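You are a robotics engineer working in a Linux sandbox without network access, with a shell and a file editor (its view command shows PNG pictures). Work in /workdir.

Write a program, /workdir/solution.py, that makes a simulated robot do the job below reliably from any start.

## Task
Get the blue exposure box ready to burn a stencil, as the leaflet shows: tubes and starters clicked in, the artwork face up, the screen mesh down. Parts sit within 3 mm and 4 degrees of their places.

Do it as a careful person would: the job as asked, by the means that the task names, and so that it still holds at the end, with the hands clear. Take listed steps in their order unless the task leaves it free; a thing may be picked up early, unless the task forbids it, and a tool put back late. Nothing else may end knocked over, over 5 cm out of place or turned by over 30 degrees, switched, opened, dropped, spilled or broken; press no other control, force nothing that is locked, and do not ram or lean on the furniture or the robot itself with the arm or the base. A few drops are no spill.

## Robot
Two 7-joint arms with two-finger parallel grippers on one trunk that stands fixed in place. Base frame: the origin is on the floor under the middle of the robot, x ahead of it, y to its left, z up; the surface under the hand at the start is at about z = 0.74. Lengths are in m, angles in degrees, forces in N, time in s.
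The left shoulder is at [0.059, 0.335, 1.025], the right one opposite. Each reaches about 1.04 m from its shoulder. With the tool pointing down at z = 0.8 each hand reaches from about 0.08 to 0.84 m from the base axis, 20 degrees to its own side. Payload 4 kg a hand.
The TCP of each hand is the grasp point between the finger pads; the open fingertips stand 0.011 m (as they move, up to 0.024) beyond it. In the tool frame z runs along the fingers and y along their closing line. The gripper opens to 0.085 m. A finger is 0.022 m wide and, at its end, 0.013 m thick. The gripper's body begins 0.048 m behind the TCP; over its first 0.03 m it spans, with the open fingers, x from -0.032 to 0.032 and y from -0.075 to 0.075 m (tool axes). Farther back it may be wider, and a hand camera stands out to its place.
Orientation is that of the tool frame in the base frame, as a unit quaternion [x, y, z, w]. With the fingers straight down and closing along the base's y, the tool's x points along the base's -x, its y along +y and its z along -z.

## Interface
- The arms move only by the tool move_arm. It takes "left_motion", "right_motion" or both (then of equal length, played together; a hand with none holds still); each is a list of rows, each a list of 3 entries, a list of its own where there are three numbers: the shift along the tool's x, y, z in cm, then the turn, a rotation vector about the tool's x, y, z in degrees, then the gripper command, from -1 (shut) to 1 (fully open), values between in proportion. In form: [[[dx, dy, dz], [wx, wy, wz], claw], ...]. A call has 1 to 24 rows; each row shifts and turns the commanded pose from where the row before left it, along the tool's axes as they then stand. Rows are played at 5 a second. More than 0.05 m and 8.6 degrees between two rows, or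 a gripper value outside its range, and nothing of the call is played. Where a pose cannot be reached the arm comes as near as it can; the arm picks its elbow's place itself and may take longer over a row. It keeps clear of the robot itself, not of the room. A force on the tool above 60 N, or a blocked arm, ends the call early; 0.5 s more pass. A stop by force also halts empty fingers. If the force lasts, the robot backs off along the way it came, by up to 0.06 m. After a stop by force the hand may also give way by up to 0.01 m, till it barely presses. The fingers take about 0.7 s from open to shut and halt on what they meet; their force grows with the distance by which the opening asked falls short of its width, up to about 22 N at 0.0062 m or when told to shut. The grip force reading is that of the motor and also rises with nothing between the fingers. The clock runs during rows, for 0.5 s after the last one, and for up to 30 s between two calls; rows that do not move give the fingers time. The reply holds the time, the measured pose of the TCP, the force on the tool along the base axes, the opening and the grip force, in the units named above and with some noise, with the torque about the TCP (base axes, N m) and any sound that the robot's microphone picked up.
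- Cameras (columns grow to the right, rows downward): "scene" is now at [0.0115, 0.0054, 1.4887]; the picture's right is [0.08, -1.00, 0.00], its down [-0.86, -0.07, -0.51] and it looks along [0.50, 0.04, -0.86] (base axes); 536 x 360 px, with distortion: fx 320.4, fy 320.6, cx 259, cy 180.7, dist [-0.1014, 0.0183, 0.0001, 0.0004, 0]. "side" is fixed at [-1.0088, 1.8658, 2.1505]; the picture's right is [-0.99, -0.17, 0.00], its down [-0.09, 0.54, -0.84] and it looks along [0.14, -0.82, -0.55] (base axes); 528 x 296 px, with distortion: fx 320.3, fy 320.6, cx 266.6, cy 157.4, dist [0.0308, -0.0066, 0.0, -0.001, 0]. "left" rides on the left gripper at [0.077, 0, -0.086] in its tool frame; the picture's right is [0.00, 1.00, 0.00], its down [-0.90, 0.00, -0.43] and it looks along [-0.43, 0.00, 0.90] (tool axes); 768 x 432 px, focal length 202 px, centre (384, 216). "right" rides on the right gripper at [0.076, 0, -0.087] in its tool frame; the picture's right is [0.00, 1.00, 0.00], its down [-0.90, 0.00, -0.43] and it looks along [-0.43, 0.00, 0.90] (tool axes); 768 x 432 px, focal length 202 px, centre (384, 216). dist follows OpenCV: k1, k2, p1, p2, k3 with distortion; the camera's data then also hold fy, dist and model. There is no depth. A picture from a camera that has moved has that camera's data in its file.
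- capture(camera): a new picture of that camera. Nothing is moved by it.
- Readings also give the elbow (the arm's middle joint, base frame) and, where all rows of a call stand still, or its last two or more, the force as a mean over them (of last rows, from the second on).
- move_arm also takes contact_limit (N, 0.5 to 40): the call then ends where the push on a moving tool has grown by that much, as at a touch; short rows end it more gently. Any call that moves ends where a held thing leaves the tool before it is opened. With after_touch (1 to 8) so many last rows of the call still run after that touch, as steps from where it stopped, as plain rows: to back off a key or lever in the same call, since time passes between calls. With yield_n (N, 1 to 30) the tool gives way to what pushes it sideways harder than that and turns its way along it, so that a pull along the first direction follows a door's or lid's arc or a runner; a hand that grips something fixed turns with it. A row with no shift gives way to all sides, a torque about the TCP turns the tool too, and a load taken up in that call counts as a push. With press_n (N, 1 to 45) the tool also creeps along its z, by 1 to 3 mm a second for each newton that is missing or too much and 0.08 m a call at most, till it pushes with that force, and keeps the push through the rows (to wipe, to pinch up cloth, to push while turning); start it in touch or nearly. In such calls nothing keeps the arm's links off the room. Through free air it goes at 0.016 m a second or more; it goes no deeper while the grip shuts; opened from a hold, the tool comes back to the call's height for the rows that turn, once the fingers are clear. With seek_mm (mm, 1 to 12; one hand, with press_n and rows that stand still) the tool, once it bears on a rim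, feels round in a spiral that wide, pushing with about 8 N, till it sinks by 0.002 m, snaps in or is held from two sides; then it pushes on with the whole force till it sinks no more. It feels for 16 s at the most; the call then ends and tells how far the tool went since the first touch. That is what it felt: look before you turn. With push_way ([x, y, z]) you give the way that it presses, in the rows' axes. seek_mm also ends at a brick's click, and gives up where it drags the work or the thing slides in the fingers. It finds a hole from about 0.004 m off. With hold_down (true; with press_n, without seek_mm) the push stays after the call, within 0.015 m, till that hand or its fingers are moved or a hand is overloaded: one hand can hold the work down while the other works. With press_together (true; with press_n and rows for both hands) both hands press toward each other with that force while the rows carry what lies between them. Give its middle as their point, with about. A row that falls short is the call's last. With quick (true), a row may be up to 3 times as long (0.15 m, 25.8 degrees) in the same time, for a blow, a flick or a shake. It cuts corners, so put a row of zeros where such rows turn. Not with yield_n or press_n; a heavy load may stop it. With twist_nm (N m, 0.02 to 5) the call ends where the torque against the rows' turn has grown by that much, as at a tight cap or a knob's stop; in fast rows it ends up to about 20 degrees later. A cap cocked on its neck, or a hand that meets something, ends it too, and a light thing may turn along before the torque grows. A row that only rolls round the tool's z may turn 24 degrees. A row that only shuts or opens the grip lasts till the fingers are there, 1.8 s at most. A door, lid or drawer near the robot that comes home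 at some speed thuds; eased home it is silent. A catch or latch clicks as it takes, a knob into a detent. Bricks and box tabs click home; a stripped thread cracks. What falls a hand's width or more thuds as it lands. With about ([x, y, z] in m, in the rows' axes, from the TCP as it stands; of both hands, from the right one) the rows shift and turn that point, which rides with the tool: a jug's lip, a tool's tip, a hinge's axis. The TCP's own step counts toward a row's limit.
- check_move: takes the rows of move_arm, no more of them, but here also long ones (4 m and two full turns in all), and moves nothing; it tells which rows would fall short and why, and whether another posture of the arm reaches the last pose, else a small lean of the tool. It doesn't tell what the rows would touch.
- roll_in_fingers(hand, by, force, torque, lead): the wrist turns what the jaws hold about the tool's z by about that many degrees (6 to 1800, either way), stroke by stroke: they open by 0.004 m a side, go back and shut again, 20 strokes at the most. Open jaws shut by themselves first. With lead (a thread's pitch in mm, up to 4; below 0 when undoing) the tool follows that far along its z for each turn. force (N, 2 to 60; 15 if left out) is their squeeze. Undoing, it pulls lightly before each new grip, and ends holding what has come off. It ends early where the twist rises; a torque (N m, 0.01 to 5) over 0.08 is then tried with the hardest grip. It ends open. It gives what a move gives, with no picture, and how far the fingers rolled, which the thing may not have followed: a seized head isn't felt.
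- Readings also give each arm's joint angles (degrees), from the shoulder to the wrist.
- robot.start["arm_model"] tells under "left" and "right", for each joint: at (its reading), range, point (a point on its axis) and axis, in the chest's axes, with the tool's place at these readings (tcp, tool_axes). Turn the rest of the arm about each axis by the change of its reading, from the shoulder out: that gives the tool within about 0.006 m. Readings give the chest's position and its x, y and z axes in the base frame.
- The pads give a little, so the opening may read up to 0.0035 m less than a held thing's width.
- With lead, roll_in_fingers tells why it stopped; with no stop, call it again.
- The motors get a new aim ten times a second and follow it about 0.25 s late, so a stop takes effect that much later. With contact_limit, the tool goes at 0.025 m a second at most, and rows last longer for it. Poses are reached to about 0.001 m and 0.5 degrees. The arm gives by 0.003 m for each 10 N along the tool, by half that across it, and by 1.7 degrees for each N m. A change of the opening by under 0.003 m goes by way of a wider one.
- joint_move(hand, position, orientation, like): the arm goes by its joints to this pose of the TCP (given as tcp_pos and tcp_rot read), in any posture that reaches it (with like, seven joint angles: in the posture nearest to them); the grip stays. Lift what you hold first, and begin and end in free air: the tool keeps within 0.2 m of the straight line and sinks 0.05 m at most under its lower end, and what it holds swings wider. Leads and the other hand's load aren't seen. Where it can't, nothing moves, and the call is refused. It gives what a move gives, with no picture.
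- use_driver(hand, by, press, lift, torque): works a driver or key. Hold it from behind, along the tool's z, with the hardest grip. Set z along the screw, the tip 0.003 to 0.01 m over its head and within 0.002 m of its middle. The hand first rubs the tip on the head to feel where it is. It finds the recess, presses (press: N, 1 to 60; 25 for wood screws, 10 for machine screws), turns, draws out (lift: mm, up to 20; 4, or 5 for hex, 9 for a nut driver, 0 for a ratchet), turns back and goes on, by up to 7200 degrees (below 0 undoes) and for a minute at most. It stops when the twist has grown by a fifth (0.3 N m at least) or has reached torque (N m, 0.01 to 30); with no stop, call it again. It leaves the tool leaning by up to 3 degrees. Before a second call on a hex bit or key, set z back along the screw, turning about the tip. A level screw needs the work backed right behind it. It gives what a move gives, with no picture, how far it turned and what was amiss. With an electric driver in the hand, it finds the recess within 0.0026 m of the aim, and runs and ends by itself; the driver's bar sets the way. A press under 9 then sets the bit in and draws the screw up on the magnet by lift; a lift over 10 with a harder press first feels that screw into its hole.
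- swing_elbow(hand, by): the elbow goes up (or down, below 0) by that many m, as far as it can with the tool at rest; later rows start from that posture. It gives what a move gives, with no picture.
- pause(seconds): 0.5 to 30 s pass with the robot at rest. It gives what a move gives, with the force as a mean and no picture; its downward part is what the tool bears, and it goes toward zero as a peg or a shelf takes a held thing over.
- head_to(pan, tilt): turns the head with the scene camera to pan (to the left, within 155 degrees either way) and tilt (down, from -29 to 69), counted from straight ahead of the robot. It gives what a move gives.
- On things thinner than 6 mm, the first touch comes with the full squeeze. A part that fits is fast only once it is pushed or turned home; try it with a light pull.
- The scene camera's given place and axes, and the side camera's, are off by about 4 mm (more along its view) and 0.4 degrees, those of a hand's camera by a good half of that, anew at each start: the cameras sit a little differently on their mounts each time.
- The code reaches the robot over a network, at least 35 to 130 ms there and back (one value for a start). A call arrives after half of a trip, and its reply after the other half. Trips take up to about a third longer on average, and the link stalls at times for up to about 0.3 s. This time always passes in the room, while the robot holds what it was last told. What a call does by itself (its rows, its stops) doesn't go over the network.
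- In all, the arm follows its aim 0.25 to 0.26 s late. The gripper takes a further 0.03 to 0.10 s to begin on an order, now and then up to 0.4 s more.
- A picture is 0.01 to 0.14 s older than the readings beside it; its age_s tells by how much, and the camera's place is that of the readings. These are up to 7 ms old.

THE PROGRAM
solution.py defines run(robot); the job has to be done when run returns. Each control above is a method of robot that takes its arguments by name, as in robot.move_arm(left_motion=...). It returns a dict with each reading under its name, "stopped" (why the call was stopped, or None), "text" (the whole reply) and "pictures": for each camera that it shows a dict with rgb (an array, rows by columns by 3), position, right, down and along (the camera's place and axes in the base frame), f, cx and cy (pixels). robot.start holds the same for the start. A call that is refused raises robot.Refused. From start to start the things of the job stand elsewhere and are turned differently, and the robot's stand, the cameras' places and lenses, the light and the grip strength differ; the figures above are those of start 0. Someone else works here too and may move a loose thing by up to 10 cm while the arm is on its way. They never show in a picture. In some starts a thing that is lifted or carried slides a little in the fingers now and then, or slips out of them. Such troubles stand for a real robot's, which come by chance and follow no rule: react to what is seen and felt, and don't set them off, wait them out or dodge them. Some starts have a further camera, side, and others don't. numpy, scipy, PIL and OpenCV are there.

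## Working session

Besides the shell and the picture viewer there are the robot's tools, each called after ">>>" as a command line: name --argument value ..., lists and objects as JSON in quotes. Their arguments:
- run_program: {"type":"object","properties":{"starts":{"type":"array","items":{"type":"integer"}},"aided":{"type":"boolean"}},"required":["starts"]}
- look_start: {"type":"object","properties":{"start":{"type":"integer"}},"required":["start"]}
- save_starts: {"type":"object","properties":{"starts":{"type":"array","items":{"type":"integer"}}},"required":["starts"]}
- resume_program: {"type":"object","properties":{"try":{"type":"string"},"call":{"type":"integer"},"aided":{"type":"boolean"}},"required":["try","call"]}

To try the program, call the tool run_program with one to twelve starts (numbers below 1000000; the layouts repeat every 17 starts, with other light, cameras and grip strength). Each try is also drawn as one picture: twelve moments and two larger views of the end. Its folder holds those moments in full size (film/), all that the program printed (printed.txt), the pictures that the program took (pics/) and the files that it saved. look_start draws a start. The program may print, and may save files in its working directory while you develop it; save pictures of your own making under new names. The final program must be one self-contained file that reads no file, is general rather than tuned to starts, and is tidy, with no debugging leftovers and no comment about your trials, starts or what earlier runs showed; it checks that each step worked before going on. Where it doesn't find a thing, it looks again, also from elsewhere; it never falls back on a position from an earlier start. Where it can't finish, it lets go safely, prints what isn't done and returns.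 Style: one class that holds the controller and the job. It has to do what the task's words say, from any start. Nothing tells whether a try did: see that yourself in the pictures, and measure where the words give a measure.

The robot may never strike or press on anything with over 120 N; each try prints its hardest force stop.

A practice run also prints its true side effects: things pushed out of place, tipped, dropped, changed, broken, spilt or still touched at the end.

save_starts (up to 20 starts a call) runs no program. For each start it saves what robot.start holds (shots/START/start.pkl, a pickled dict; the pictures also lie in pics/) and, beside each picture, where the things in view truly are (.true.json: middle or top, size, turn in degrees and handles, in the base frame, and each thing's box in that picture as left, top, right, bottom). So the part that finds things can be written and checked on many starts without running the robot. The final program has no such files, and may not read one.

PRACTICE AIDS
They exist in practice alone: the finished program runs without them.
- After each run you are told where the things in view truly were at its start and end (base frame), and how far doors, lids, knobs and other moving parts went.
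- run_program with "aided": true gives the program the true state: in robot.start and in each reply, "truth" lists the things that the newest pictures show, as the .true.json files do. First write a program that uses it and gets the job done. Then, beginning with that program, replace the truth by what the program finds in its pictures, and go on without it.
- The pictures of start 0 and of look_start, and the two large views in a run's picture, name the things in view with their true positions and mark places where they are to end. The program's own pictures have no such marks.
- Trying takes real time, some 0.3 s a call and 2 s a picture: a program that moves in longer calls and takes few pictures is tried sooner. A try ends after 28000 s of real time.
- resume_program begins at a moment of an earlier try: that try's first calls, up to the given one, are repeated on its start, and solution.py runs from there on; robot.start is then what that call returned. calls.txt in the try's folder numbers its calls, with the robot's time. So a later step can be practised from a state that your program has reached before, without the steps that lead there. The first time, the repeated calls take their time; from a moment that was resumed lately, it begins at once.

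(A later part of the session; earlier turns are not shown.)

```bash
cd /workdir && sed -n 330,660p src/d_job.py
```

```text
        for trust, found in sorted(((credit(shape, f, views, self.others()), f) for f in fits), key=lambda pair: -pair[0]):
            ghost = any(shape is other and np.linalg.norm(found.T[:3, 3] - place) < 0.012 for other, place in self.ghosts)
            if self.missing(shape) and trust > TRUST[shape.name] and not ghost and not collides(shape, found.T, self.others()):
                log('found', shape.name, '%.2f' % trust, found.T[:3, 3].round(3), 'up %.2f' % found.T[2, 2], ERR(shape, found.T))  #DEV
                self.loose.append(SimpleNamespace(shape=shape, T=found.T))

    def find(self, shape, views, table, thorough):
        """Searches a map of the table for missing parts of a shape; if thorough, also tumbled and on the stack."""
        others, count = self.others(), 12 if shape.round else 3
        low = (0, 0.008, 0.016) if shape.round else (0.006, 0.017)
        fits = search(shape, [raised(T, floor) for T in shape.rests for floor in low], views, table, others, count)
        if thorough:
            high = np.arange(0.015, heights_of(self.others(*self.loose)).max() - TABLE + 0.004, 0.009)
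            on_stack = plan_views([unexplained(view, others) for view in views],
                                  self.stack[0].T[:2, 3], (0.2, 0.2), table.cell)
            for layer, floor, rests in [*product([table], (0, 0.009), [shape.tumbled]),
                                        *product([on_stack], high, (shape.rests, shape.tumbled))]:
                fits += search(shape, [raised(T, floor) for T in rests], views, layer, others,
                               count // 3, apart=layer is table)
        self.admit(shape, fits, views)

    def find_again(self, part):
        """Looks for a loose part round the place where it was last seen; tells whether it was found."""
        place = part.T[:3, 3]
        views = self.look_round(place, (110, 0, -110))
        self.forget(part)
        self.admit(part.shape, [measure(part.shape, part.T, views, self.others())], views)
        if self.missing(part.shape):
            self.find(part.shape, views, plan_views(views, place[:2], (0.22, 0.22), WORK_AREA[2]), thorough=True)
        if self.missing(part.shape):
            self.ghosts.append((part.shape, place))
        return not self.missing(part.shape)

    # ------------------------------------------------------------ choosing a grip

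    def crowding(self, things):
        """A function that gives the cost of what is near the hand at a pose and on its way there."""
        maps = [(widened(self.clutter, margin), weight) for margin, weight in ((0.005, 1.0), (0.02, 0.15))]

        def cost(T, gap):
            points = carry(np.array([T, T @ spot(z=-15), T @ spot(z=-35)]), hand_points(gap)).reshape(-1, 3)
            total = sum(weight * np.clip(4 * (heights[cells(points)] - points[:, 2]).max() / MM + 4, 0, 40)
                        for heights, weight in maps)
            for shape, place in things:
                local = carry(inv(place), points)
                near = local[((local > shape.points.min(0) - 0.012) & (local < shape.points.max(0) + 0.012)).all(1)]
                room = distance(shape, near).min(initial=1.0) / MM
                total += (max(0.0, 12 - room) / 5) ** 2 + 25 * max(0.0, 2 - room)
            return total

        return cost

    def cheapest(self, poses, hand, gap, crowding):
        """The cost and the pose of the best of these tool poses."""
        best = np.inf, None
        for cost, T in sorted(((strain(hand, T), T) for T in poses if T[2, 2] < -0.4), key=first):
            if cost >= best[0]:
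                break
            best = min(best, (cost + crowding(T, gap), T), key=first)
        return best

    def base(self, seat):
        return next(part for part in self.stack if part.shape is seat.base)

    def place(self, seat):
        return self.base(seat).T @ seat.T

    def centred_place(self, seat):
        """The seat's place if its base lay in the middle of the stack."""
        middle = np.mean([part.T[:2, 3] for part in self.stack if among(part.shape, (BOX, DECK, SCREEN))], 0)
        return pose([*(middle - self.base(seat).T[:2, 3]), 0]) @ self.place(seat)

    def plan(self, seat, parts, hands):
        """The cheapest part, hand and grip for a seat, with the tool's pose for gripping."""
        best = SimpleNamespace(cost=150.0, part=None)
        twins = seat.shape.twins
        for part in parts:
            at_pick, at_seat = self.crowding(self.others()), self.crowding(self.others(part))
            foot = carry(part.T, part.shape.points)[:, 2].min()
            floor = TABLE + BOARD * (foot > TABLE + BOARD - 2.5 * MM)
            for grip, hand in product(sorted(GRIPS[seat.shape.name], key=lambda grip: grip.cost), hands):
                if grip.cost >= best.cost:
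                    break
                poses = part.T @ twins @ grip.T
                lowest = carry(poses, np.vstack(hand_bodies(grip.width)[:2]))[..., 2].min(1)
                cost, T = self.cheapest(poses[lowest > min(floor, foot) - 0.5 * MM], hand, grip.opening, at_pick)
                cost += grip.cost + 3 * (self.tried[hand] + self.tried[id(grip)])
                if cost < best.cost:
                    cost += self.cheapest(self.place(seat) @ twins @ grip.T, hand, grip.release, at_seat)[0]
                if cost < best.cost:
                    best = SimpleNamespace(cost=cost, part=part, hand=hand, grip=grip, T=T, floor=floor)
        if best.part is None:
            raise Setback(f"no {seat.shape.name} was found that a hand can take to its seat")
        log('plan', seat.shape.name, best.hand, '%.1f' % best.cost, best.grip.T[:3, 3].round(3), 'gc %.1f' % best.grip.cost, 'tilt %.0f roll %.0f' % (angle(best.T[:3, 2], -UP), roll(best.hand, best.T)))  #DEV
        return best

    # ------------------------------------------------------------ taking and seating

    def fetch(self, seat):
        """Takes up a part for the seat."""
        for _ in range(4):
            parts = [part for part in self.loose if part.shape is seat.shape]
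            astray = [part for part in parts if over_box(part.T, self.stack[0].T)]
            plan = self.plan(seat, astray or parts, SIDE)
            self.tried[plan.hand] += 1
            self.use(plan.hand)
            self.gap = OPEN
            self.travel(self.over(plan.T, 0.075))
            views = self.look(plan.part)
            plan.part.T = self.measured(plan.part, views, spread(4, 4))
            plan = self.plan(seat, [plan.part], [plan.hand])
            self.tried[id(plan.grip)] += 1
            if self.take(plan, views):
                return
        raise Setback(f"the {seat.shape.name} couldn't be gripped", plan.part)

    def take(self, plan, views):
        """Closes the fingers on a part and lifts it; tells whether they got it."""
        part, grip = plan.part, plan.grip
        in_part = inv(part.T) @ plan.T
        self.gap = grip.opening
        self.travel(within_reach(self.hand, plan.T @ spot(z=-45)))
        last = self.picture()
        part.T = self.measured(part, views + [last], spread(1.5, 1.5))
        goal = part.T @ in_part
        lowest = carry(goal, np.vstack(hand_bodies(grip.width)[:2]))[:, 2].min()
        goal = goal @ pose(-UP * max(0.0, plan.floor + 0.8 * MM - lowest))
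        if not self.feel(goal @ spot(z=-24), slow=0):
            self.align(goal @ spot(z=-24), tries=2)
            touched = self.feel(goal)
        else:
            touched = True
        short = step_between(self.tool(), goal)[5]
        log(' at grip', touched, S6(step_between(goal, self.tool())))  #DEV
        if touched and short > 2.5 * MM:
            self.make_room(part, grip, short)
        else:
            if touched:
                self.move([self.tool() @ spot(z=tip(grip.opening) - tip(grip.width) - 1.5)])
            elif abs(short) > 0.8 * MM:
                self.feel(goal)
            step = step_between(part.T @ in_part, self.tool()) * (0, 1, 0, 1, 0, 1)
            self.fingers(0)
            log(' gap %.1f' % self.opening())  #DEV
            if abs(self.opening() - grip.width + 1) < 4:
                T = inv(nudged(in_part, step))
                self.held = SimpleNamespace(part=part, grip=grip, T=T, prior=T, origin=part.T)
                self.move(leg(self.tool(), raised(self.tool(), 0.025), 6 * MM))
                return True
            self.fingers(grip.opening)
        self.withdraw()
        return False

    def make_room(self, part, grip, short):
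        """Notes where a fingertip has landed on something, and draws a small part away from that."""
        self.press(8, hold_down=True)
        tool = self.tool()
        away = np.sign(tool[:3, 0] @ self.reading[self.hand + "_torque"])
        log(' ROOM', tool[:3, :3].T @ self.reading[self.hand + "_torque"], self.reading[self.hand + "_contact_force"], tool[:3, 1])  #DEV
        landed = carry(tool, [np.array([0, -away * (grip.opening / 2 + 4), tip(grip.opening)]) * MM])
        np.maximum.at(self.clutter, cells(landed), landed[:, 2])
        if part.shape.round and short < 11 * MM:
            self.move([raised(tool, 2 * MM)])
            self.fingers(0)
            self.move([raised(self.tool(), 3 * MM)])
            self.feel(pose(tool[:3, 1] * (1, 1, 0) * away * 0.022) @ self.tool(), slow=0)
            log(' drawn gap %.1f' % self.opening(), (self.tool() - tool)[:3, 3] / MM)  #DEV
            if self.opening() > grip.width / 2:
                part.T = pose((self.tool() - tool)[:3, 3] * (1, 1, 0)) @ part.T
                self.feel(raised(self.tool(), -8 * MM), limit=2)
            self.fingers(grip.release)

    def withdraw(self):
        self.move(leg(self.tool(), within_reach(self.hand, self.tool() @ spot(z=-40)), 0.01, 3))

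    def release(self):
        grip, self.held = self.held.grip, None
        self.gap = grip.release
        self.move([raised(self.tool(), -1 * MM)], rest=3)
        self.withdraw()

    def press(self, force, **options):
        self.move([], rest=5, press_n=force, push_way=(-self.tool()[2, :3]).tolist(), **options)

    def click_home(self, part):
        """Presses on a part from above with the shut fingertips."""
        top = carry(part.T, part.shape.points)[:, 2].max()
        start = self.tool()
        start[:2, 3] += (np.r_[part.T[:2, 3], top + 0.012] - carry(start, [UP * tip(0) * MM])[0])[:2]
        start[2, 3] = top + 0.012 - tip(0) * MM * start[2, 2]
        self.fingers(0)
        self.feel(start, slow=0)
        self.feel(raised(start, -0.018), limit=8)
        self.withdraw()

    def centre(self, place):
        """Eases the held part to a place within the play of its seat."""
        for _ in range(3):
            off = (place - self.held.part.T)[:2, 3]
            log(' centre', (off / MM).round(1), 'h %.1f' % ((self.held.part.T - place)[2, 3] / MM))  #DEV
            if np.linalg.norm(off) < 0.8 * MM:
                break
            self.move([raised(self.tool(), 2 * MM)])
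            self.align(pose([*(place - self.held.part.T)[:2, 3], 0]) @ self.tool(), tries=3)
            self.feel(raised(self.tool(), -5 * MM), limit=3)

    def insert(self, seat):
        """Lowers the held part into its seat and lets go of it there."""
        held, base = self.held, self.base(seat)
        poses = self.place(seat) @ seat.shape.twins @ inv(held.T)
        chosen = self.cheapest(poses, self.hand, held.grip.release, self.crowding(self.others()))[1]
        if chosen is None:
            raise Setback(f"the {seat.shape.name}'s seat is out of reach")
        in_base = inv(base.T) @ chosen @ held.T

        def goal(height):
            return raised(base.T @ in_base @ inv(held.T), height)

        def height():
            return held.part.T[2, 3] - self.place(seat)[2, 3]

        for attempt in range(4):
            self.travel(self.over(goal(seat.entry)))
            views = self.look(base)
            self.locate_stack(views, 3)
            self.travel(self.over(goal(seat.entry)))
            self.feel(goal(seat.entry + 6 * MM), slow=0)
            self.locate_stack(views + [self.picture()], 1)
            self.align(goal(seat.entry + 3 * MM))
            log(' hover', S6(step_between(goal(seat.entry + 3 * MM), self.tool())), 'tilt %.0f roll %.0f' % (angle(self.tool()[:3, 2], -UP), roll(self.hand, self.tool())))  #DEV
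            self.clicked = False
            touched = self.feel(goal(-3 * MM), slow=seat.entry + 6 * MM)
            log(' down', touched, self.clicked, 'h %.1f' % (height() / MM), S6(step_between(goal(0), self.tool())))  #DEV
            if seat.clicks and height() < 4.5 * MM and not self.clicked:
                self.press(12)
                log(' press', self.clicked, 'h %.1f' % (height() / MM))  #DEV
            if not seat.clicks and 1.2 * MM < height() < seat.entry - 2 * MM:
                self.press(7)
                log(' press h %.1f' % (height() / MM))  #DEV
            if height() > 2.5 * MM and attempt and not self.clicked:
                self.press(9, seek_mm=2 + attempt / 2)
                log(' seek h %.1f' % (height() / MM), S6(step_between(goal(0), self.tool())))  #DEV
            self.picture()
            degrees = misplacement(seat.shape, held.part.T, self.place(seat))[1]
            log(' in seat %.1f mm %.1f deg h %.1f' % (*misplacement(seat.shape, held.part.T, self.place(seat)), height() / MM))  #DEV
            if self.clicked if seat.clicks else height() < 2.5 * MM and degrees < 4:
                break
            self.move(leg(self.tool(), raised(self.tool(), seat.entry + 6 * MM - height()), 5 * MM))
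        else:
            raise Setback(f"the {seat.shape.name} didn't go into its seat", held.part)
        if not seat.clicks:
            self.centre(self.centred_place(seat))
        self.release()
        if seat.clicks and not self.clicked:
            self.click_home(held.part)

    def check(self, part, seat):
        """Looks at a part that was let go in its seat; tells whether it sits right."""
        self.travel(self.over(self.tool(), 0.03))
        self.fingers(OPEN)
        views = self.look(part)
        part.T = self.measured(part, views, spread(2, 2), lenience=0.1)
        if part.shape is not DECK:
            self.locate_stack(views, 1.5)
        in_box = pose([*(self.stack[0].T - self.base(seat).T)[:2, 3], 0]) @ self.place(seat)
        millimetres, degrees = np.max([misplacement(part.shape, part.T, T) for T in (self.place(seat), in_box)], 0)
        log('CHECK', seat.shape.name, '%.1f mm %.1f deg' % (millimetres, degrees), ((part.T - self.place(seat))[:3, 3] / MM).round(1), ((part.T - in_box)[:2, 3] / MM).round(1), self.clicked)  #DEV
        return millimetres < 2.7 and (self.clicked and degrees < 5 if seat.clicks else degrees < 3.5)

    def install(self, seat):
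        dump(self)  #DEV
        self.fetch(seat)
        part = self.held.part
        self.insert(seat)
        if self.check(part, seat):
            if not part.shape.round:
                part.T = raised(levelled(part.T), (self.place(seat) - part.T)[2, 3])
            self.forget(part)
            self.stack.append(part)
            self.tried.clear()

    def clear_hand(self):
        """Sets a held part down where it was taken, and raises the hand."""
        if self.held:
            home = self.held.origin @ inv(self.held.T)
            self.travel(self.over(home, 0.02))
            self.feel(raised(home, -5 * MM))
            self.release()
        self.move(leg(self.tool(), self.over(self.tool(), 0.03), 0.01, 3))
        self.gap = OPEN

    # ------------------------------------------------------------ the job

    def recover(self, setback):
        self.clear_hand()
        if not (among(setback.part, self.loose) and self.find_again(setback.part)):
            self.survey()

    def run(self):
        for self.hand in ("right", "left"):
            self.reading = self.robot.swing_elbow(hand=self.hand, by=0.1)
            self.rest()
        self.work(Setback("nothing has been seen yet"))

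    def work(self, setback):
        tries = Counter()
        while len(self.stack) <= len(SEATS) and tries[len(self.stack)] < TRIES:
            tries[len(self.stack)] += 1
            try:
                if setback:
                    self.recover(setback)
                setback = None
                self.install(SEATS[len(self.stack) - 1])
            except Setback as trouble:
                setback = trouble
                log('SETBACK', setback)  #DEV
            except self.robot.Refused as refusal:
                setback = Setback(str(refusal))
                log('REFUSED', setback)  #DEV
        with suppress(Setback, self.robot.Refused):
            self.clear_hand()
        with suppress(Setback, self.robot.Refused):
            self.rest()
        left = [seat.shape.name for seat in SEATS[max(len(self.stack) - 1, 0):]]
        print(f"Not done: {', '.join(left)} ({setback or 'it would not sit right'})." if left else "The box is ready.")


def run(robot):
    ExposureBoxJob(robot).run()
```

```bash
cd /workdir && cat src/a_shapes.py
```

```text
"""Gets the blue exposure box ready to burn a stencil.

Every part is a small solid model whose edges are fitted to the pictures of the hand cameras.
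Each is gripped where the hand has room, measured again in the fingers, lowered into its seat
by touch and checked there before the next one is fetched.
"""
import re
from collections import Counter
from contextlib import suppress
from copy import copy
from functools import lru_cache
from itertools import combinations, product
from operator import itemgetter
from types import SimpleNamespace

import cv2
import numpy as np
from scipy.ndimage import maximum_filter1d
from scipy.spatial import ConvexHull
from scipy.spatial.transform import Rotation

MM = 0.001
FIXED = 0.001
TABLE, BOARD, CEILING = 0.74, 0.008, 1.05
UP = np.array([0.0, 0.0, 1.0])
DOWN = np.diag([-1.0, 1.0, -1.0, 1.0])
SIDE = {"left": 1, "right": -1}
OPEN = 85.0
WRIST, SHORTEST, LONGEST = 0.3095, 0.25, 0.725
WORK_AREA = (0.55, 0.05), (0.42, 0.72), 0.0035
SURVEY_LINES = (0.52, 0.6, 0.46)
MAP_CORNER, MAP_CELL, MAP_SIZE = (0.0, -0.9), 0.005, (240, 360)
first = itemgetter(0)


# ---------------------------------------------------------------- poses

def pose(place=(0, 0, 0), turn=(0, 0, 0)):
    """A 4 x 4 pose from a place (m) and a rotation vector (degrees)."""
    T = np.eye(4)
    T[:3, :3] = Rotation.from_rotvec(turn, degrees=True).as_matrix()
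    T[:3, 3] = place
    return T


def spot(x=0.0, y=0.0, z=0.0, turn=(0, 0, 0)):
    """A pose from a place in mm."""
    return pose(np.array([x, y, z]) * MM, turn)


def spin(degrees):
    return pose(turn=(0, 0, degrees))


def spins(step, end=180):
    return [spin(degrees) for degrees in np.arange(0, end, step)]


def inv(T):
    return np.linalg.inv(T)


def carry(T, points):
    """Points taken through one pose or through a stack of poses."""
    return np.asarray(points, float) @ np.swapaxes(T[..., :3, :3], -1, -2) + T[..., None, :3, 3]


def raised(T, height):
    return pose(UP * height) @ T


def levelled(T):
    return pose(T[:3, 3], heading(T[:3, 0]) * UP)


def nudged(T, step):
    """T turned (step[:3], rad) and shifted (step[3:], m) in its own axes; steps may be stacked."""
    D = np.tile(np.eye(4), step.shape[:-1] + (1, 1))
    D[..., :3, :3] = Rotation.from_rotvec(step[..., :3]).as_matrix()
    D[..., :3, 3] = step[..., 3:]
    return T @ D


def step_between(A, B):
    D = inv(A) @ B
    return np.r_[Rotation.from_matrix(D[:3, :3]).as_rotvec(), D[:3, 3]]


def spread(degrees, millimetres):
    """Six standard deviations in the units of a step."""
    return np.r_[np.radians(degrees) * np.ones(3), np.multiply(millimetres, MM) * np.ones(3)]


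def wrap(degrees):
    return (degrees + 180.0) % 360.0 - 180.0


def heading(way):
    return np.degrees(np.arctan2(way[..., 1], way[..., 0]))


def angle(a, b):
    return np.degrees(np.arctan2(np.linalg.norm(np.cross(a, b), axis=-1), np.sum(a * b, -1)))


def unit(v):
    return v / (np.linalg.norm(v, axis=-1, keepdims=True) + 1e-12)


# ---------------------------------------------------------------- models of the parts (mm)

def oblong(x0, x1, y0, y1):
    return [(x0, y0), (x1, y0), (x1, y1), (x0, y1)]


def cross(long_x, long_y, notch_x, notch_y):
    half = [(long_x, -long_y), (long_x, long_y), (notch_x, long_y), (notch_x, notch_y),
            (-notch_x, notch_y), (-notch_x, long_y)]
    return half + [(-x, -y) for x, y in half]


def loop(corners, z):
    return [((*a, z), (*b, z)) for a, b in zip(corners, corners[1:] + corners[:1])]


def edges(*blocks):
    lines = []
    for *plan, z0, z1 in blocks:
        corners = oblong(*plan)
        lines += loop(corners, z0) + loop(corners, z1) + [((*c, z0), (*c, z1)) for c in corners]
    return lines


def both_ends(*blocks):
    return [b for x0, x1, *rest in blocks for b in ((x0, x1, *rest), (-x1, -x0, *rest))]


def both_sides(*blocks):
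    return [b for x0, x1, y0, y1, *z in blocks for b in ((x0, x1, y0, y1, *z), (x0, x1, -y1, -y0, *z))]


def walls(outer_x, outer_y, inner_x, inner_y, z0, z1):
    return (both_ends((inner_x, outer_x, -outer_y, outer_y, z0, z1))
            + both_sides((-outer_x, outer_x, inner_y, outer_y, z0, z1)))


def ring(radius, z, count, x=0.0):
    turns = np.arange(count) * 2 * np.pi / count
    return [(x + radius * np.cos(a), radius * np.sin(a), z) for a in turns]


def model(name, rests, twins, lines=(), blocks=(), drums=(), circles=(), tints=(), beside=(), step=3.0,
          lures=(), tumbled=(), chamfer=0.0):
    """Edge samples and solids of a part.

    blocks: (x0, x1, y0, y1, z0, z1); drums: (x, y, bore, radius, z0, z1);
    circles: (x, y, radius, z); tints: (colour, points that show it);
    beside: points next to it that lack its first colour while it lies loose;
    chamfer: how far the rims are cut back, which leaves blunt edges that show only in outline;
    lures: offsets at which a fit can look right and be wrong;
    rests, tumbled: poses on a floor, the right way up and not; twins: turns that leave it the same.
    """
    points, ways = [], []
    for a, b in np.array(lines, float).reshape(-1, 2, 3):
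        count = int(np.linalg.norm(b - a) / step)
        points += [a + (b - a) * (i + 0.5) / count for i in range(count)]
        ways += [unit(b - a)] * count
    rims = [(x, y, r, z) for x, y, bore, radius, z0, z1 in drums
            for r in (bore, radius) if r for z in (z0, z1)]
    for x, y, r, z in [*circles, *rims]:
        for way in np.array(ring(1.0, 0.0, max(12, int(2 * np.pi * r / step)))):
            points.append(np.array([x, y, z]) + r * way)
            ways.append(np.cross(UP, way))
    points = np.array(points) * MM
    leaning = [rest @ pose(turn=way) for rest in rests[::2] for way in ring(22, 0, 4)]
    return SimpleNamespace(
        name=name, rests=rests, twins=np.array(twins), points=points, ways=np.array(ways), step=step * MM, lures=lures,
        tumbled=[raised(T, -carry(T, points)[:, 2].min()) for T in [*tumbled, *leaning]],
        blocks=np.array(blocks, float).reshape(-1, 6) * MM,
        drums=np.array(drums, float).reshape(-1, 6) * MM,
        tints=[(colour, np.array(where, float) * MM) for colour, where in tints],
        beside=np.array(beside, float).reshape(-1, 3) * MM,
        blunt=np.abs(np.abs(points[:, 2]) - points[:, 2].max() + chamfer * MM) < 0.1 * chamfer * MM,
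        size=np.linalg.norm(points, axis=1).max(), round=not len(blocks))


def box_model():
    holders = []
    for y in TUBE_ROWS:
        holders += both_ends((69.2, 80, y - 11.4, y + 11.4, 15, 43.5), (52.4, 69.2, y - 11.4, y + 11.4, 15, 25),
                             (57.5, 63, y + 8.6, y + 11.4, 25, 34), (57.5, 63, y - 11.4, y - 8.6, 25, 34))
    inside = oblong(-104, 104, -79, 79)
    return model(
        "box", spins(3, 360), [np.eye(4)],
        edges((-110, 110, -85, 85, 0, 62), *holders) + loop(inside, 62) + loop(inside, 15),
        walls(110, 85, 104, 79, 0, 62) + holders + [(-110, 110, -85, 85, 0, 15)],
        [(x, y, 11.2, 14.7, 15, 22.5) for x, y in SOCKETS],
        tints=[("blue", [(x, y, 58) for x, y in product((-107, 0, 107), (-82, 0, 82)) if x or y])])


def deck_model():
    blocks = both_ends((92, 104.5, -40, 40, 13, 31), *both_sides((51, 85, 67, 78, 13, 22)))
    plate = walls(110, 85, 55.8, 46, 6, 13) + both_ends(*both_sides((16, 110, 28.8, 85, 6, 13)))
    lines = (edges((-110, 110, -85, 85, 7, 13), *blocks)
             + loop(cross(55.8, 28.8, 16, 46), 13) + loop(cross(50, 23, 16, 46), 6.5))
    return model("deck", spins(3), HALF_TURNS, lines, blocks + plate,
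                 tints=[("wood", [(x, y, 13) for x, y in product((-72, -34, 34, 72), (-50, 50))])])


def artwork_model():
    plate = (-55, 55, -28, 28, 0, 6)
    return model("artwork", spins(5), HALF_TURNS, edges(plate), [plate],
                 circles=[(x, 0, r, 6) for x, r in product((-25.3, 25.3), (18.4, 22))],
                 tints=[("white", [(x, y, 6) for x, y in product((-48, 0, 48), (-21, 21))])])


def screen_model():
    lines = (edges((-90, 90, -65, 65, 0, 20)) + loop(oblong(-68, 68, -43, 43), 20)
             + loop(oblong(-64, 64, -39, 39), 0.5))
    return model("screen", spins(4), HALF_TURNS, lines, walls(90, 65, 68, 43, 0, 20) + [(-68, 68, -43, 43, 0, 0.45)],
                 tints=[("teal", [(x, y, 0.5) for x, y in product((-45, 0, 45), (-20, 20))])])


def pad_model():
    wood, foam = (-66.4, 66.4, -41.3, 41.3, 13, 22.5), (-66, 66, -41, 41, 0, 13)
    posts = [(0, 8.8, 1.0, 54.8)] + [(x, 5, 2, 48.5) for x in PEGS]
    return model("pad", spins(5), HALF_TURNS, loop(oblong(*wood[:4]), 22.5) + loop(oblong(*foam[:4]), 0), [wood, foam],
                 [(x, 0, 0, radius, 22.5, top - chamfer) for x, radius, chamfer, top in posts],
                 [(x, 0, radius - chamfer, top) for x, radius, chamfer, top in posts], step=2.0,
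                 tints=[("red", ring(3, 48, 4)), ("wood", [(x, y, 22.5) for x, y in product((-22, 22), (-28, 28))])])


def round_model(name, bore, radius, half, colour, where, chamfer=0.0, **more):
    """A turned part with its axis along z and its origin in its middle."""
    drums = [(0, 0, bore, radius - cut, chamfer - cut - half, half - chamfer + cut) for cut in {0.0, chamfer}]
    standing = [spot(z=half)] if half < 2 * radius else []
    lying = [T @ spot(z=radius, turn=(0, 90, 0)) for T in spins(15 if standing else 5)]
    twins = [pose(turn=(end, 0, 0)) @ T for end in (0, 180) for T in spins(7.5, 360)]
    return model(name, standing or lying, twins, drums=drums, tints=[(colour, where)], step=1.5,
                 tumbled=lying if standing else [], chamfer=chamfer, **more)


HALF_TURNS = [np.eye(4), spin(180)]
GLASS = 59.6
TUBE_ROWS = (46.0, 4.0)
SOCKETS = ((-45.2, -46.4), (45.2, -46.4))
PEGS = (-42.8, 42.8)
BOX, DECK, ARTWORK, SCREEN, PAD = box_model(), deck_model(), artwork_model(), screen_model(), pad_model()
TUBE = round_model("tube", 0, 7.95, 68, "white", [(0, 0, z) for z in (-55, -47, -20, 20, 47, 55)],
                   beside=[(0, y, z) for y, z in [*product((-15, 15), (-40, 0, 40)), *product([0], (-72, -65, 65, 72))]],
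                   circles=[(0, 0, 8, z) for z in (-GLASS, GLASS)])
STARTER = round_model("starter", 0, 10.35, 18, "green", ring(4, 10, 3) + ring(4, -10, 3), chamfer=1.5)
WEIGHT = round_model("weight", 5.5, 21, 10, "grey", ring(13, 0, 6),
                     lures=[pose(turn=way) for way in ring(18, 0, 6)])
```

```bash
cd /workdir && cat src/b_vision.py
```

```text
# ---------------------------------------------------------------- pictures

# colour: log of red over green, log of blue over green, width, least brightness
COLOURS = {"blue": (-0.22, 0.3, 0.2, 10), "wood": (0.18, -0.32, 0.13, 40), "white": (0.01, -0.01, 0.09, 135),
           "teal": (-0.66, 0.17, 0.25, 25), "red": (0.9, -0.1, 0.35, 30), "green": (-0.55, -0.38, 0.22, 15),
           "grey": (0.03, -0.02, 0.1, 20)}


def make_view(picture, tool, mount, covered):
    """A hand camera's picture with its slopes; covered holds convex bodies that block the sight."""
    rgb = cv2.GaussianBlur(picture["rgb"].astype(np.float32), (0, 0), 0.6)
    given = pose(picture["position"])
    given[:3, :3] = Rotation.from_matrix(np.c_[picture["right"], picture["down"], picture["along"]]).as_matrix()
    view = SimpleNamespace(
        tool=tool, given=given, T=nudged(given, mount), f=picture["f"], rgb=rgb, maps={}, load=[],
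        centre=np.array([picture["cx"], picture["cy"]]), free=np.zeros(rgb.shape[:2], np.float32),
        dx=cv2.Scharr(rgb, cv2.CV_32F, 1, 0) / 32, dy=cv2.Scharr(rgb, cv2.CV_32F, 0, 1) / 32)
    view.free[3:-3, 3:-3] = 1
    for body in covered:
        outline = cv2.convexHull(np.clip(pixel(view, body), -3000, 3000).astype(np.int32))
        cv2.fillConvexPoly(view.free, outline, 0)
        cv2.polylines(view.free, [outline], True, 0, 5)
    return view


def pixel(view, points):
    seen = (points - view.T[:3, 3]) @ view.T[:3, :3]
    return seen[..., :2] / np.maximum(seen[..., 2:], 1e-3) * view.f + view.centre


def pick(image, uv):
    """The image's values at a table of pixel places; zero outside."""
    return cv2.remap(image, uv.astype(np.float32), None, cv2.INTER_LINEAR)


def tint(view, colour):
    """How well each pixel agrees with a colour, from 0 to 1."""
    if colour not in view.maps:
        red, blue, width, least = COLOURS[colour]
        r, g, b = cv2.split(np.log(view.rgb + 8))
        off = ((r - g - red) ** 2 + (b - g - blue) ** 2) / width ** 2
        view.maps[colour] = np.clip(view.rgb.max(2) / least * 3 - 2.4, 0, 1) / (1 + off ** 2) * view.free
    return view.maps[colour]


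def doubled(dx, dy):
    """Slopes as vectors of twice their angle, which makes both signs of an edge alike."""
    flat, slant, power = [a.sum(-1) for a in (dx * dx - dy * dy, 2 * dx * dy, dx * dx + dy * dy)]
    return np.stack([flat, slant], -1) / (power[..., None] + 60)


def doubled_normal(way):
    x, y = np.moveaxis(unit(way[..., :2]), -1, 0)
    return np.stack([y * y - x * x, -2 * x * y], -1)


def grain(view, blur):
    if blur not in view.maps:
        view.maps[blur] = cv2.GaussianBlur(doubled(view.dx, view.dy) * view.free[..., None], (0, 0), blur)
    return view.maps[blur]


def hidden(shape, points, eye, skin=0.15 * MM):
    """Which points the shape's solids hide from the eye (all in the shape's frame)."""
    ray = eye - points
    ray[np.abs(ray) < 1e-9] = 1e-9
    a = (shape.blocks[:, None, 0::2] + skin - points) / ray
    b = (shape.blocks[:, None, 1::2] - skin - points) / ray
    near, far = np.minimum(a, b).max(2), np.maximum(a, b).min(2)
    out = ((near < far) & (far > 0) & (near < 1)).any(0)
    for x, y, bore, radius, z0, z1 in shape.drums:
        t0, t1 = np.clip(np.sort((np.array([[z0 + skin], [z1 - skin]]) - points[:, 2]) / ray[:, 2], 0), 0, 1)
        start, way = points[:, :2] - (x, y), ray[:, :2]
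        nearest = np.clip(-(start * way).sum(1) / (way * way).sum(1), t0, t1)
        r0, r1, least = (np.linalg.norm(start + way * t[:, None], axis=1) for t in (t0, t1, nearest))
        out |= (t1 > t0) & (least < radius - skin) & (np.maximum(r0, r1) > bore + skin)
    return out


def outline(shape, eye):
    """Edge points and their directions as they are seen from the eye (in the shape's frame)."""
    toward = eye - shape.points
    faint = ((shape.points * toward)[:, :2].sum(1) > 0) & (shape.points[:, 2] * toward[:, 2] > 0) & shape.blunt
    points, ways = [shape.points[~faint]], [shape.ways[~faint]]
    for x, y, _, radius, z0, z1 in shape.drums:
        count = min(int((z1 - z0) / shape.step), 32)
        heights = z0 + (z1 - z0) * (np.arange(count) + 0.5) / count
        half = np.arccos(min(1.0, radius / (np.hypot(eye[0] - x, eye[1] - y) + 1e-9)))
        for a in np.arctan2(eye[1] - y, eye[0] - x) + np.array([-half, half]):
            points.append((x + radius * np.cos(a), y + radius * np.sin(a), 0) + np.outer(heights, UP))
            ways.append(np.tile(UP, (count, 1)))
    points, ways = np.vstack(points), np.vstack(ways)
    shown = ~hidden(shape, points, eye)
    return points[shown], ways[shown]


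def in_sight(view, points, others):
    shown = pick(view.free, pixel(view, points)[None])[0] > 0.99
    eye = view.T[:3, 3]
    for shape, T in [*others, *view.load]:
        rays = unit(points - eye)
        off = np.linalg.norm(np.cross(rays, T[:3, 3] - eye), axis=1)
        doubt = shown & (off < shape.size)
        if doubt.any():
            shown[doubt] = ~hidden(shape, carry(inv(T), points[doubt]), carry(inv(T), [eye])[0], 0.4 * MM)
    return shown


def visible(view, shape, T, others):
    """The shape's edge points that the view should show, and their normals in the picture."""
    points, ways = outline(shape, carry(inv(T), [view.T[:3, 3]])[0])
    shown = in_sight(view, carry(T, points), others)
    points, ways = points[shown], ways[shown]
    along = pixel(view, carry(T, points + ways * 1e-4)) - pixel(view, carry(T, points))
    return points, unit(along[:, ::-1] * (1, -1))


def match(view, T, points, normals, reach):
    """For each edge point the nearest clear edge of the picture across it, within reach pixels."""
    uv = pixel(view, carry(T, points))
    steps = np.arange(-reach - 0.5, reach + 0.6, 0.5)
    line = uv[:, None] + normals[:, None] * steps[:, None]
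    dx, dy = pick(view.dx, line), pick(view.dy, line)
    nx, ny = normals.T[:, :, None, None]
    across, along = np.linalg.norm(dx * nx + dy * ny, axis=2), np.linalg.norm(dx * ny - dy * nx, axis=2)
    mid = across[:, 1:-1]
    peak = (mid >= across[:, :-2]) & (mid > across[:, 2:]) & (mid > 1.2 * along[:, 1:-1])
    k = (peak * mid / (mid + 8) * np.exp(-(steps[1:-1] / reach) ** 2)).argmax(1)
    i = np.arange(len(k))
    a, b, c = across[i, k], across[i, k + 1], across[i, k + 2]
    off = steps[k + 1] + 0.25 * np.clip((a - c) / np.minimum(a - 2 * b + c, -1e-6), -1, 1)
    return SimpleNamespace(view=view, points=points, normals=normals, at=uv + normals * off[:, None],
                           off=off, sure=peak[i, k] * b ** 2 / (b ** 2 + along[i, k + 1] ** 2 + 9))


def misses(found, T):
    """How far (pixels) the matched edges lie from the shape at pose T."""
    return ((pixel(found.view, carry(T, found.points)) - found.at) * found.normals).sum(-1)


def solve(misses_of, sure, pull, stiffness, scale):
    """The small step that makes the misses least, with outliers ignored and a pull to the prior."""
    base = misses_of(np.zeros(len(pull)))
    slope = np.stack([misses_of(e) - base for e in np.eye(len(pull)) * 1e-6], 1) / 1e-6
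    step = np.zeros(len(pull))
    for _ in range(5):
        weighted = slope.T * sure / (1 + ((base + slope @ step) / scale) ** 2) ** 2
        step = np.linalg.solve(weighted @ slope + np.diag(stiffness), stiffness * pull - weighted @ base)
    return step


def fit(shape, T, views, others=(), sigma=spread(15, 20), prior=None, pivot=np.eye(4), reaches=(3, 2, 1.5, 1.5)):
    """The pose near T at which the shape's edges meet those of the views; score tells how well.

    sigma tells how far it may be from the prior, in the axes of the pivot (a pose in the shape's frame).
    """
    prior = T if prior is None else prior
    seen = [(view, *visible(view, shape, T, others)) for view in views]
    seen = [s for s in seen if len(s[1]) >= 20]
    if not seen:
        return SimpleNamespace(T=T, score=0.0, count=0, matches=[])
    back = inv(pivot)
    for reach in reaches:
        found = [match(view, T, points, normals, reach) for view, points, normals in seen]
        sure = np.concatenate([f.sure for f in found])
        step = solve(lambda step: np.concatenate([misses(f, nudged(T @ pivot, step) @ back) for f in found]),
                     sure, step_between(T @ pivot, prior @ pivot), 0.5 / sigma ** 2, 0.4 * reach)
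        T = nudged(T @ pivot, step) @ back
    hits = sure / (1 + (np.concatenate([misses(f, T) for f in found]) / 0.9) ** 4)
    return SimpleNamespace(T=T, score=hits.mean() * colour_share(shape, T, views, others),
                           count=len(hits), matches=found)


def colour_share(shape, T, views, others):
    """1 where the shape shows its colours, less where it doesn't."""
    share = 1.0
    for colour, points in shape.tints:
        points = carry(T, points)
        values = np.concatenate([pick(tint(v, colour), pixel(v, points)[None])[0][in_sight(v, points, others)]
                                 for v in views])
        if len(values):
            share *= min(1.0, 0.3 + 1.4 * values.mean())
    return share


def settle(shape, T, views, others, sigma, pivot=np.eye(4)):
    """A pose within about sigma of T whose edges lie on those of the views, by a shrinking cloud of trials."""
    random = np.random.default_rng(0)
    middle, scatter = np.zeros(6), np.diag(sigma ** 2)
    for blur in (2.5, 2.5, 2.5, 1.2, 1.2, 1.2, 1.2):
        steps = random.multivariate_normal(middle, scatter, 300)
        trials, centre = (nudged(T @ pivot, step) @ inv(pivot) for step in (steps, middle))
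        total, count = np.zeros(len(steps)), 1
        for view in views:
            points, normals = visible(view, shape, centre, others)
            if len(points) >= 20:
                some = slice(None, None, len(points) // 100 + 1)
                edge = pick(grain(view, blur), pixel(view, carry(trials, points[some])))
                total -= (edge * doubled_normal(normals[some])).sum((1, 2))
                count += edge.shape[1]
        best = steps[np.argsort(0.002 * ((steps / sigma) ** 2).sum(1) - total / count)[:24]]
        middle, scatter = best.mean(0), 1.2 * np.cov(best.T) + 0.03 * scatter
    return nudged(T @ pivot, middle) @ inv(pivot)


def centred(T, views, others):
    """A tube's poses along its axis at which its even glass seems to end at the darker caps, with their merits."""
    step, inner, outer = 0.25 * MM, 64, 20
    shifts = np.arange(-100, 101) * step
    merit = np.zeros(len(shifts))
    for view, end in product(views, (1, -1)):
        facing = np.radians(heading(carry(inv(T), [view.T[:3, 3]])[0]) + np.array([-62, -48, -32, 32, 48, 62]))
        z = end * (GLASS * MM + shifts[0] + step * (np.arange(-inner, len(shifts) + outer - 1) + 0.5))
        lines = carry(T, np.stack(np.broadcast_arrays(
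            7.7 * MM * np.cos(facing)[:, None], 7.7 * MM * np.sin(facing)[:, None], z), -1))
        light = np.log(pick(view.rgb, pixel(view, lines)).mean(-1) + 8)
        light[~in_sight(view, lines.reshape(-1, 3), others).reshape(light.shape)] = np.nan
        runs = np.lib.stride_tricks.sliding_window_view(light, inner + outer, axis=1)
        glass, cap = runs[..., :inner], runs[..., inner:]
        sharpness = np.linalg.norm(np.diff(pixel(view, lines[0, [0, -1]]), axis=0)) / abs(z[-1] - z[0]) * MM
        drop = np.nan_to_num(glass.mean(-1) - cap.mean(-1) - glass.std(-1))
        merit += (drop / (np.abs(drop).max(1, keepdims=True) + 0.25)).sum(0)[::end] * sharpness
    merit /= 1 + (shifts / 0.02) ** 2
    peaks = np.flatnonzero((merit == maximum_filter1d(merit, 25)) & (merit > 0.45 * max(merit.max(), 1e-3)))
    return [(merit[i], T @ pose(UP * shifts[i])) for i in peaks] or [(1.0, T)]


def measure(shape, T, views, others=(), sigma=spread(5, 4), pivot=np.eye(4)):
    """The best fit of a shape that lies within about sigma of T."""
    best = max((fit(shape, start, views, others, 2 * sigma, T, pivot)
                for start in (T, settle(shape, T, views, others, sigma, pivot))), key=lambda f: f.score)
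    if shape is TUBE:
        along = np.r_[np.zeros(3), np.abs(pivot[2, :3])] > 0.7
        fits = [(merit, fit(shape, start, views, others, np.where(along, 0.1 * MM, 2 * sigma), None, pivot, (2, 1.5)))
                for merit, start in centred(best.T, views, others)]
        return max(fits, key=lambda pair: pair[0] * pair[1].score ** 2)[1]
    rivals = [fit(shape, best.T @ lure, views, others, 2 * sigma, T, pivot) for lure in shape.lures]
    return max([best] + rivals, key=lambda f: f.score)


def straightened(shape, found, views, others):
    """A small tilt is hard to see: a part counts as level where that fits nearly as well."""
    if abs(found.T[2, 2]) > 0.98:
        straight = fit(shape, levelled(found.T), views, others, spread((FIXED, FIXED, 2), 3))
        if straight.score > found.score - (0.04 if shape.round else 0.025):
            return straight
    return found


def in_fingers(shape, T, view, others):
    """The fit of a part that was gripped at T, and whether it has clearly sunk or slid from there."""
    pivot = inv(T) @ view.tool
    firm = measure(shape, T, [view], others, spread((0.3, 0.15, 0.3), (0.4, 0.3, 0.08)), pivot)
    sunk = max((fit(shape, raised(T, -drop * MM), [view], others, spread(0.3, (0.3, 0.6, 1.5)), None, pivot)
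                for drop in np.arange(2.5, 15, 2.5)), key=lambda f: f.score)
    slid = measure(shape, T, [view], others, spread((1.5, 7, 1.5), (5, 0.5, 5)), pivot)
    best = firm
    for rival, doubt in ((sunk, 4), (slid, 10)):
        if rival.score > best.score + 0.05 + doubt / (rival.count + 1):
            best = rival
    log('  held', '%.2f' % firm.score, S6(step_between(T @ pivot, firm.T @ pivot)), '| %.2f %.2f' % (sunk.score, slid.score), '' if best is firm else 'MOVED ' + S6(step_between(T @ pivot, best.T @ pivot)), firm.count, ERR(shape, T, view.tool))  #DEV
    return best.T, best is not firm


def unexplained(view, things):
    """A copy of a view in which the edges of known things are blanked out."""
    rest = copy(view)
    rest.free, rest.maps = view.free.copy(), {}
    for shape, T in things:
        points = visible(view, shape, T, [thing for thing in things if thing[1] is not T])[0]
        for u, v in pixel(view, carry(T, points)).round().astype(int):
            cv2.circle(rest.free, (u, v), 2, 0, -1)
    return rest


def plan_views(views, middle, half, cell):
    """A function that gives the views' edges or a colour as a map of a level plane, mean over the views."""
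    x, y = (np.arange(c - h, c + h, cell) for c, h in zip(middle, half))
    plane = np.stack([*np.meshgrid(x, y), np.zeros((len(y), len(x)))], -1).astype(np.float32)
    maps = {}

    def layer(level, colour=None):
        if (level, colour) not in maps:
            total, count = 0.0, 0.4
            for view in views:
                uv = pixel(view, plane + (TABLE + level * cell) * UP)
                steep = (view.T[2, 3] - TABLE) / np.linalg.norm(plane + TABLE * UP - view.T[:3, 3], axis=2)
                weight = (cv2.erode(pick(view.free, uv), None) * steep ** 4).astype(np.float32)[..., None]
                if colour:
                    value = pick(tint(view, colour), uv)[..., None]
                else:
                    image = pick(view.rgb, uv)
                    value = doubled(*(cv2.Sobel(image, -1, *d) / 10 for d in ((1, 0), (0, 1))))
                total, count = total + value * weight, count + weight
            maps[level, colour] = [cv2.GaussianBlur(m, (0, 0), 0.6) for m in np.moveaxis(total / count, -1, 0)]
        return maps[level, colour]

    layer.plane, layer.cell = plane, cell
    return layer


def sweep(shape, rests, layer, others, count, apart):
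    """The places on a map where the shape, in one of these poses over the table, is likeliest.

    apart tells whether it stands out from the ground by its colour.
    """
    rows, columns = layer.plane.shape[:2]
    best, which = np.zeros((rows, columns), np.float32), np.zeros((rows, columns), int)

    def add(total, image, point, weight):
        dx, dy = np.round(point[:2] / layer.cell).astype(int)
        part = total[max(0, -dy):rows - max(0, dy), max(0, -dx):columns - max(0, dx)]
        part += image[max(0, dy):rows - max(0, -dy), max(0, dx):columns - max(0, -dx)] * np.float32(weight)

    for index, T in enumerate(rests):
        points, ways = outline(shape, carry(inv(T), [UP * 50])[0])
        points, ways = carry(T, points), ways @ T[:3, :3].T
        level = np.flatnonzero(np.abs(ways[:, 2]) < 0.7)
        some = level[::len(level) // 60 + 1]
        total = np.zeros((rows, columns), np.float32)
        for point, normal in zip(points[some], doubled_normal(ways[some])):
            for image, weight in zip(layer(round(point[2] / layer.cell)), normal):
                add(total, image, point, weight / len(some))
        for colour, where in shape.tints:
            for point in carry(T, where):
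                add(total, layer(round(point[2] / layer.cell), colour)[0], point, 0.3 / len(where) / len(shape.tints))
        for point in carry(T, shape.beside) if apart else ():
            add(total, layer(round(T[2, 3] / layer.cell), shape.tints[0][0])[0], point, -0.6 / len(shape.beside))
        which[total > best] = index
        best = np.maximum(best, total)
    found = []
    for _ in range(20 * count):
        row, column = np.unravel_index(best.argmax(), best.shape)
        T = pose(layer.plane[row, column] + TABLE * UP) @ rests[which[row, column]]
        cv2.circle(best, (int(column), int(row)), int(0.25 * shape.size / layer.cell) + 2, 0, -1)
        if not collides(shape, T, others):
            found.append(T)
        if len(found) == count:
            break
    return found


def over_box(T, box):
    return np.all(np.abs((inv(box) @ T)[:2, 3]) < BOX.points.max(0)[:2])


def credit(shape, found, views, others):
    """How far a fit can be trusted to be a loose part that lies in the open."""
    if found.count == 0 or collides(shape, found.T, others):
        return 0.0
    bare = sum(len(visible(view, shape, found.T, ())[0]) for view in views)
    points = carry(found.T, shape.beside)
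    alike = [value for view in views if len(points)
             for value in pick(tint(view, shape.tints[0][0]), pixel(view, points)[None])[0][in_sight(view, points, ())]]
    on_white = any(other is BOX and over_box(found.T, T) for other, T in others)
    contrast = np.clip(1.25 - np.mean(alike or [0]), 0.85 * on_white, 1.0)
    return found.score * min(1.0, 1.8 * found.count / max(bare, 1)) * contrast


def search(shape, rests, views, layer, others, count, apart=True):
    """The fits of a shape at its likeliest places on a map."""
    return [measure(shape, T, views, others) for T in sweep(shape, rests, layer, others, count, apart)]


def calibrate(views, T):
    """The step from a hand camera's given place to its true one, from views of the box on the table."""
    alone = [fit(BOX, settle(BOX, T, [view], (), spread(1, 4)), [view]) for view in views]
    found = [f.matches[0] for f in alone if f.count > 300 and f.score > 0.5]
    if len(found) < 3:
        return None
    level = raised(levelled(T), TABLE - T[2, 3])
    sigma = np.r_[spread(0.2, 5), spread((0.03, 0.03, 5), (20, 20, 0.05))]
    both = np.zeros(12)

    def all_misses(step):
        for f in found:
            f.view.T = nudged(f.view.given, (both + step)[:6])
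        return np.concatenate([misses(f, nudged(level, (both + step)[6:])) for f in found])

    for scale in (100, 10, 3, 1.5):
        both += solve(all_misses, np.concatenate([f.sure for f in found]), -both, 5 / sigma ** 2, scale)
    return both[:6] if np.median(np.abs(all_misses(0))) < 0.5 else None


def stereo(one, other):
    """Points of the room (base frame) from two views taken a few centimetres apart."""
    base = other.T[:3, 3] - one.T[:3, 3]
    right = unit(base)
    below = unit(np.cross(-UP, right))
    axes = np.c_[right, below, np.cross(right, below)]
    focal, middle = 150.0, np.array([360, 130])
    u, v = np.meshgrid(np.arange(2 * middle[0]), np.arange(2 * middle[1]))
    rays = np.stack([(u - middle[0]) / focal, (v - middle[1]) / focal, np.ones(u.shape)], -1) @ axes.T
    greys, free = [], []
    for view in (one, other):
        uv = pixel(view, view.T[:3, 3] + rays)
        greys.append(pick(view.rgb, uv).astype(np.uint8))
        free.append(cv2.erode(pick(view.free, uv), np.ones((7, 7))) > 0.99)
    matcher = cv2.StereoSGBM_create(0, 64, 5, P1=400, P2=3000, disp12MaxDiff=1, uniquenessRatio=20,
                                    speckleWindowSize=150, speckleRange=1)
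    shift = matcher.compute(*greys) / 16
    lively = cv2.blur(np.abs(cv2.Sobel(greys[0], cv2.CV_32F, 1, 0)).sum(2), (3, 3)) > 24
    good = (shift > 4) & lively & free[0] & free[1][v, np.clip(u - shift, 0, u).astype(int)]
    return one.T[:3, 3] + rays[good] * (focal * np.linalg.norm(base) / shift[good])[:, None]


def distance(shape, points):
    """Signed distance of points (in the shape's frame) from its solids."""
    p = points[..., None, :]
    outside = [np.maximum(shape.blocks[:, 0::2] - p, p - shape.blocks[:, 1::2])]
    x, y, bore, radius, z0, z1 = shape.drums.T
    r = np.hypot(p[..., 0] - x, p[..., 1] - y)
    outside.append(np.stack([np.maximum(r - radius, np.where(bore > 0, bore - r, -1)),
                             np.maximum(z0 - p[..., 2], p[..., 2] - z1)], -1))
    return np.concatenate([np.linalg.norm(np.maximum(d, 0), axis=-1) + np.minimum(d.max(-1), 0)
                           for d in outside], -1).min(-1)


def collides(shape, T, others):
    """Whether a shape at T would be well inside the table or one of the others."""
    points = carry(T, np.vstack([shape.points, shape.points * 0.6]))
    return points[:, 2].min() < TABLE - 8 * MM or any(
        np.linalg.norm(T[:3, 3] - To[:3, 3]) < shape.size + other.size
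        and np.mean(distance(other, carry(inv(To), points)) < -1.5 * MM) > 0.04 for other, To in others)
```

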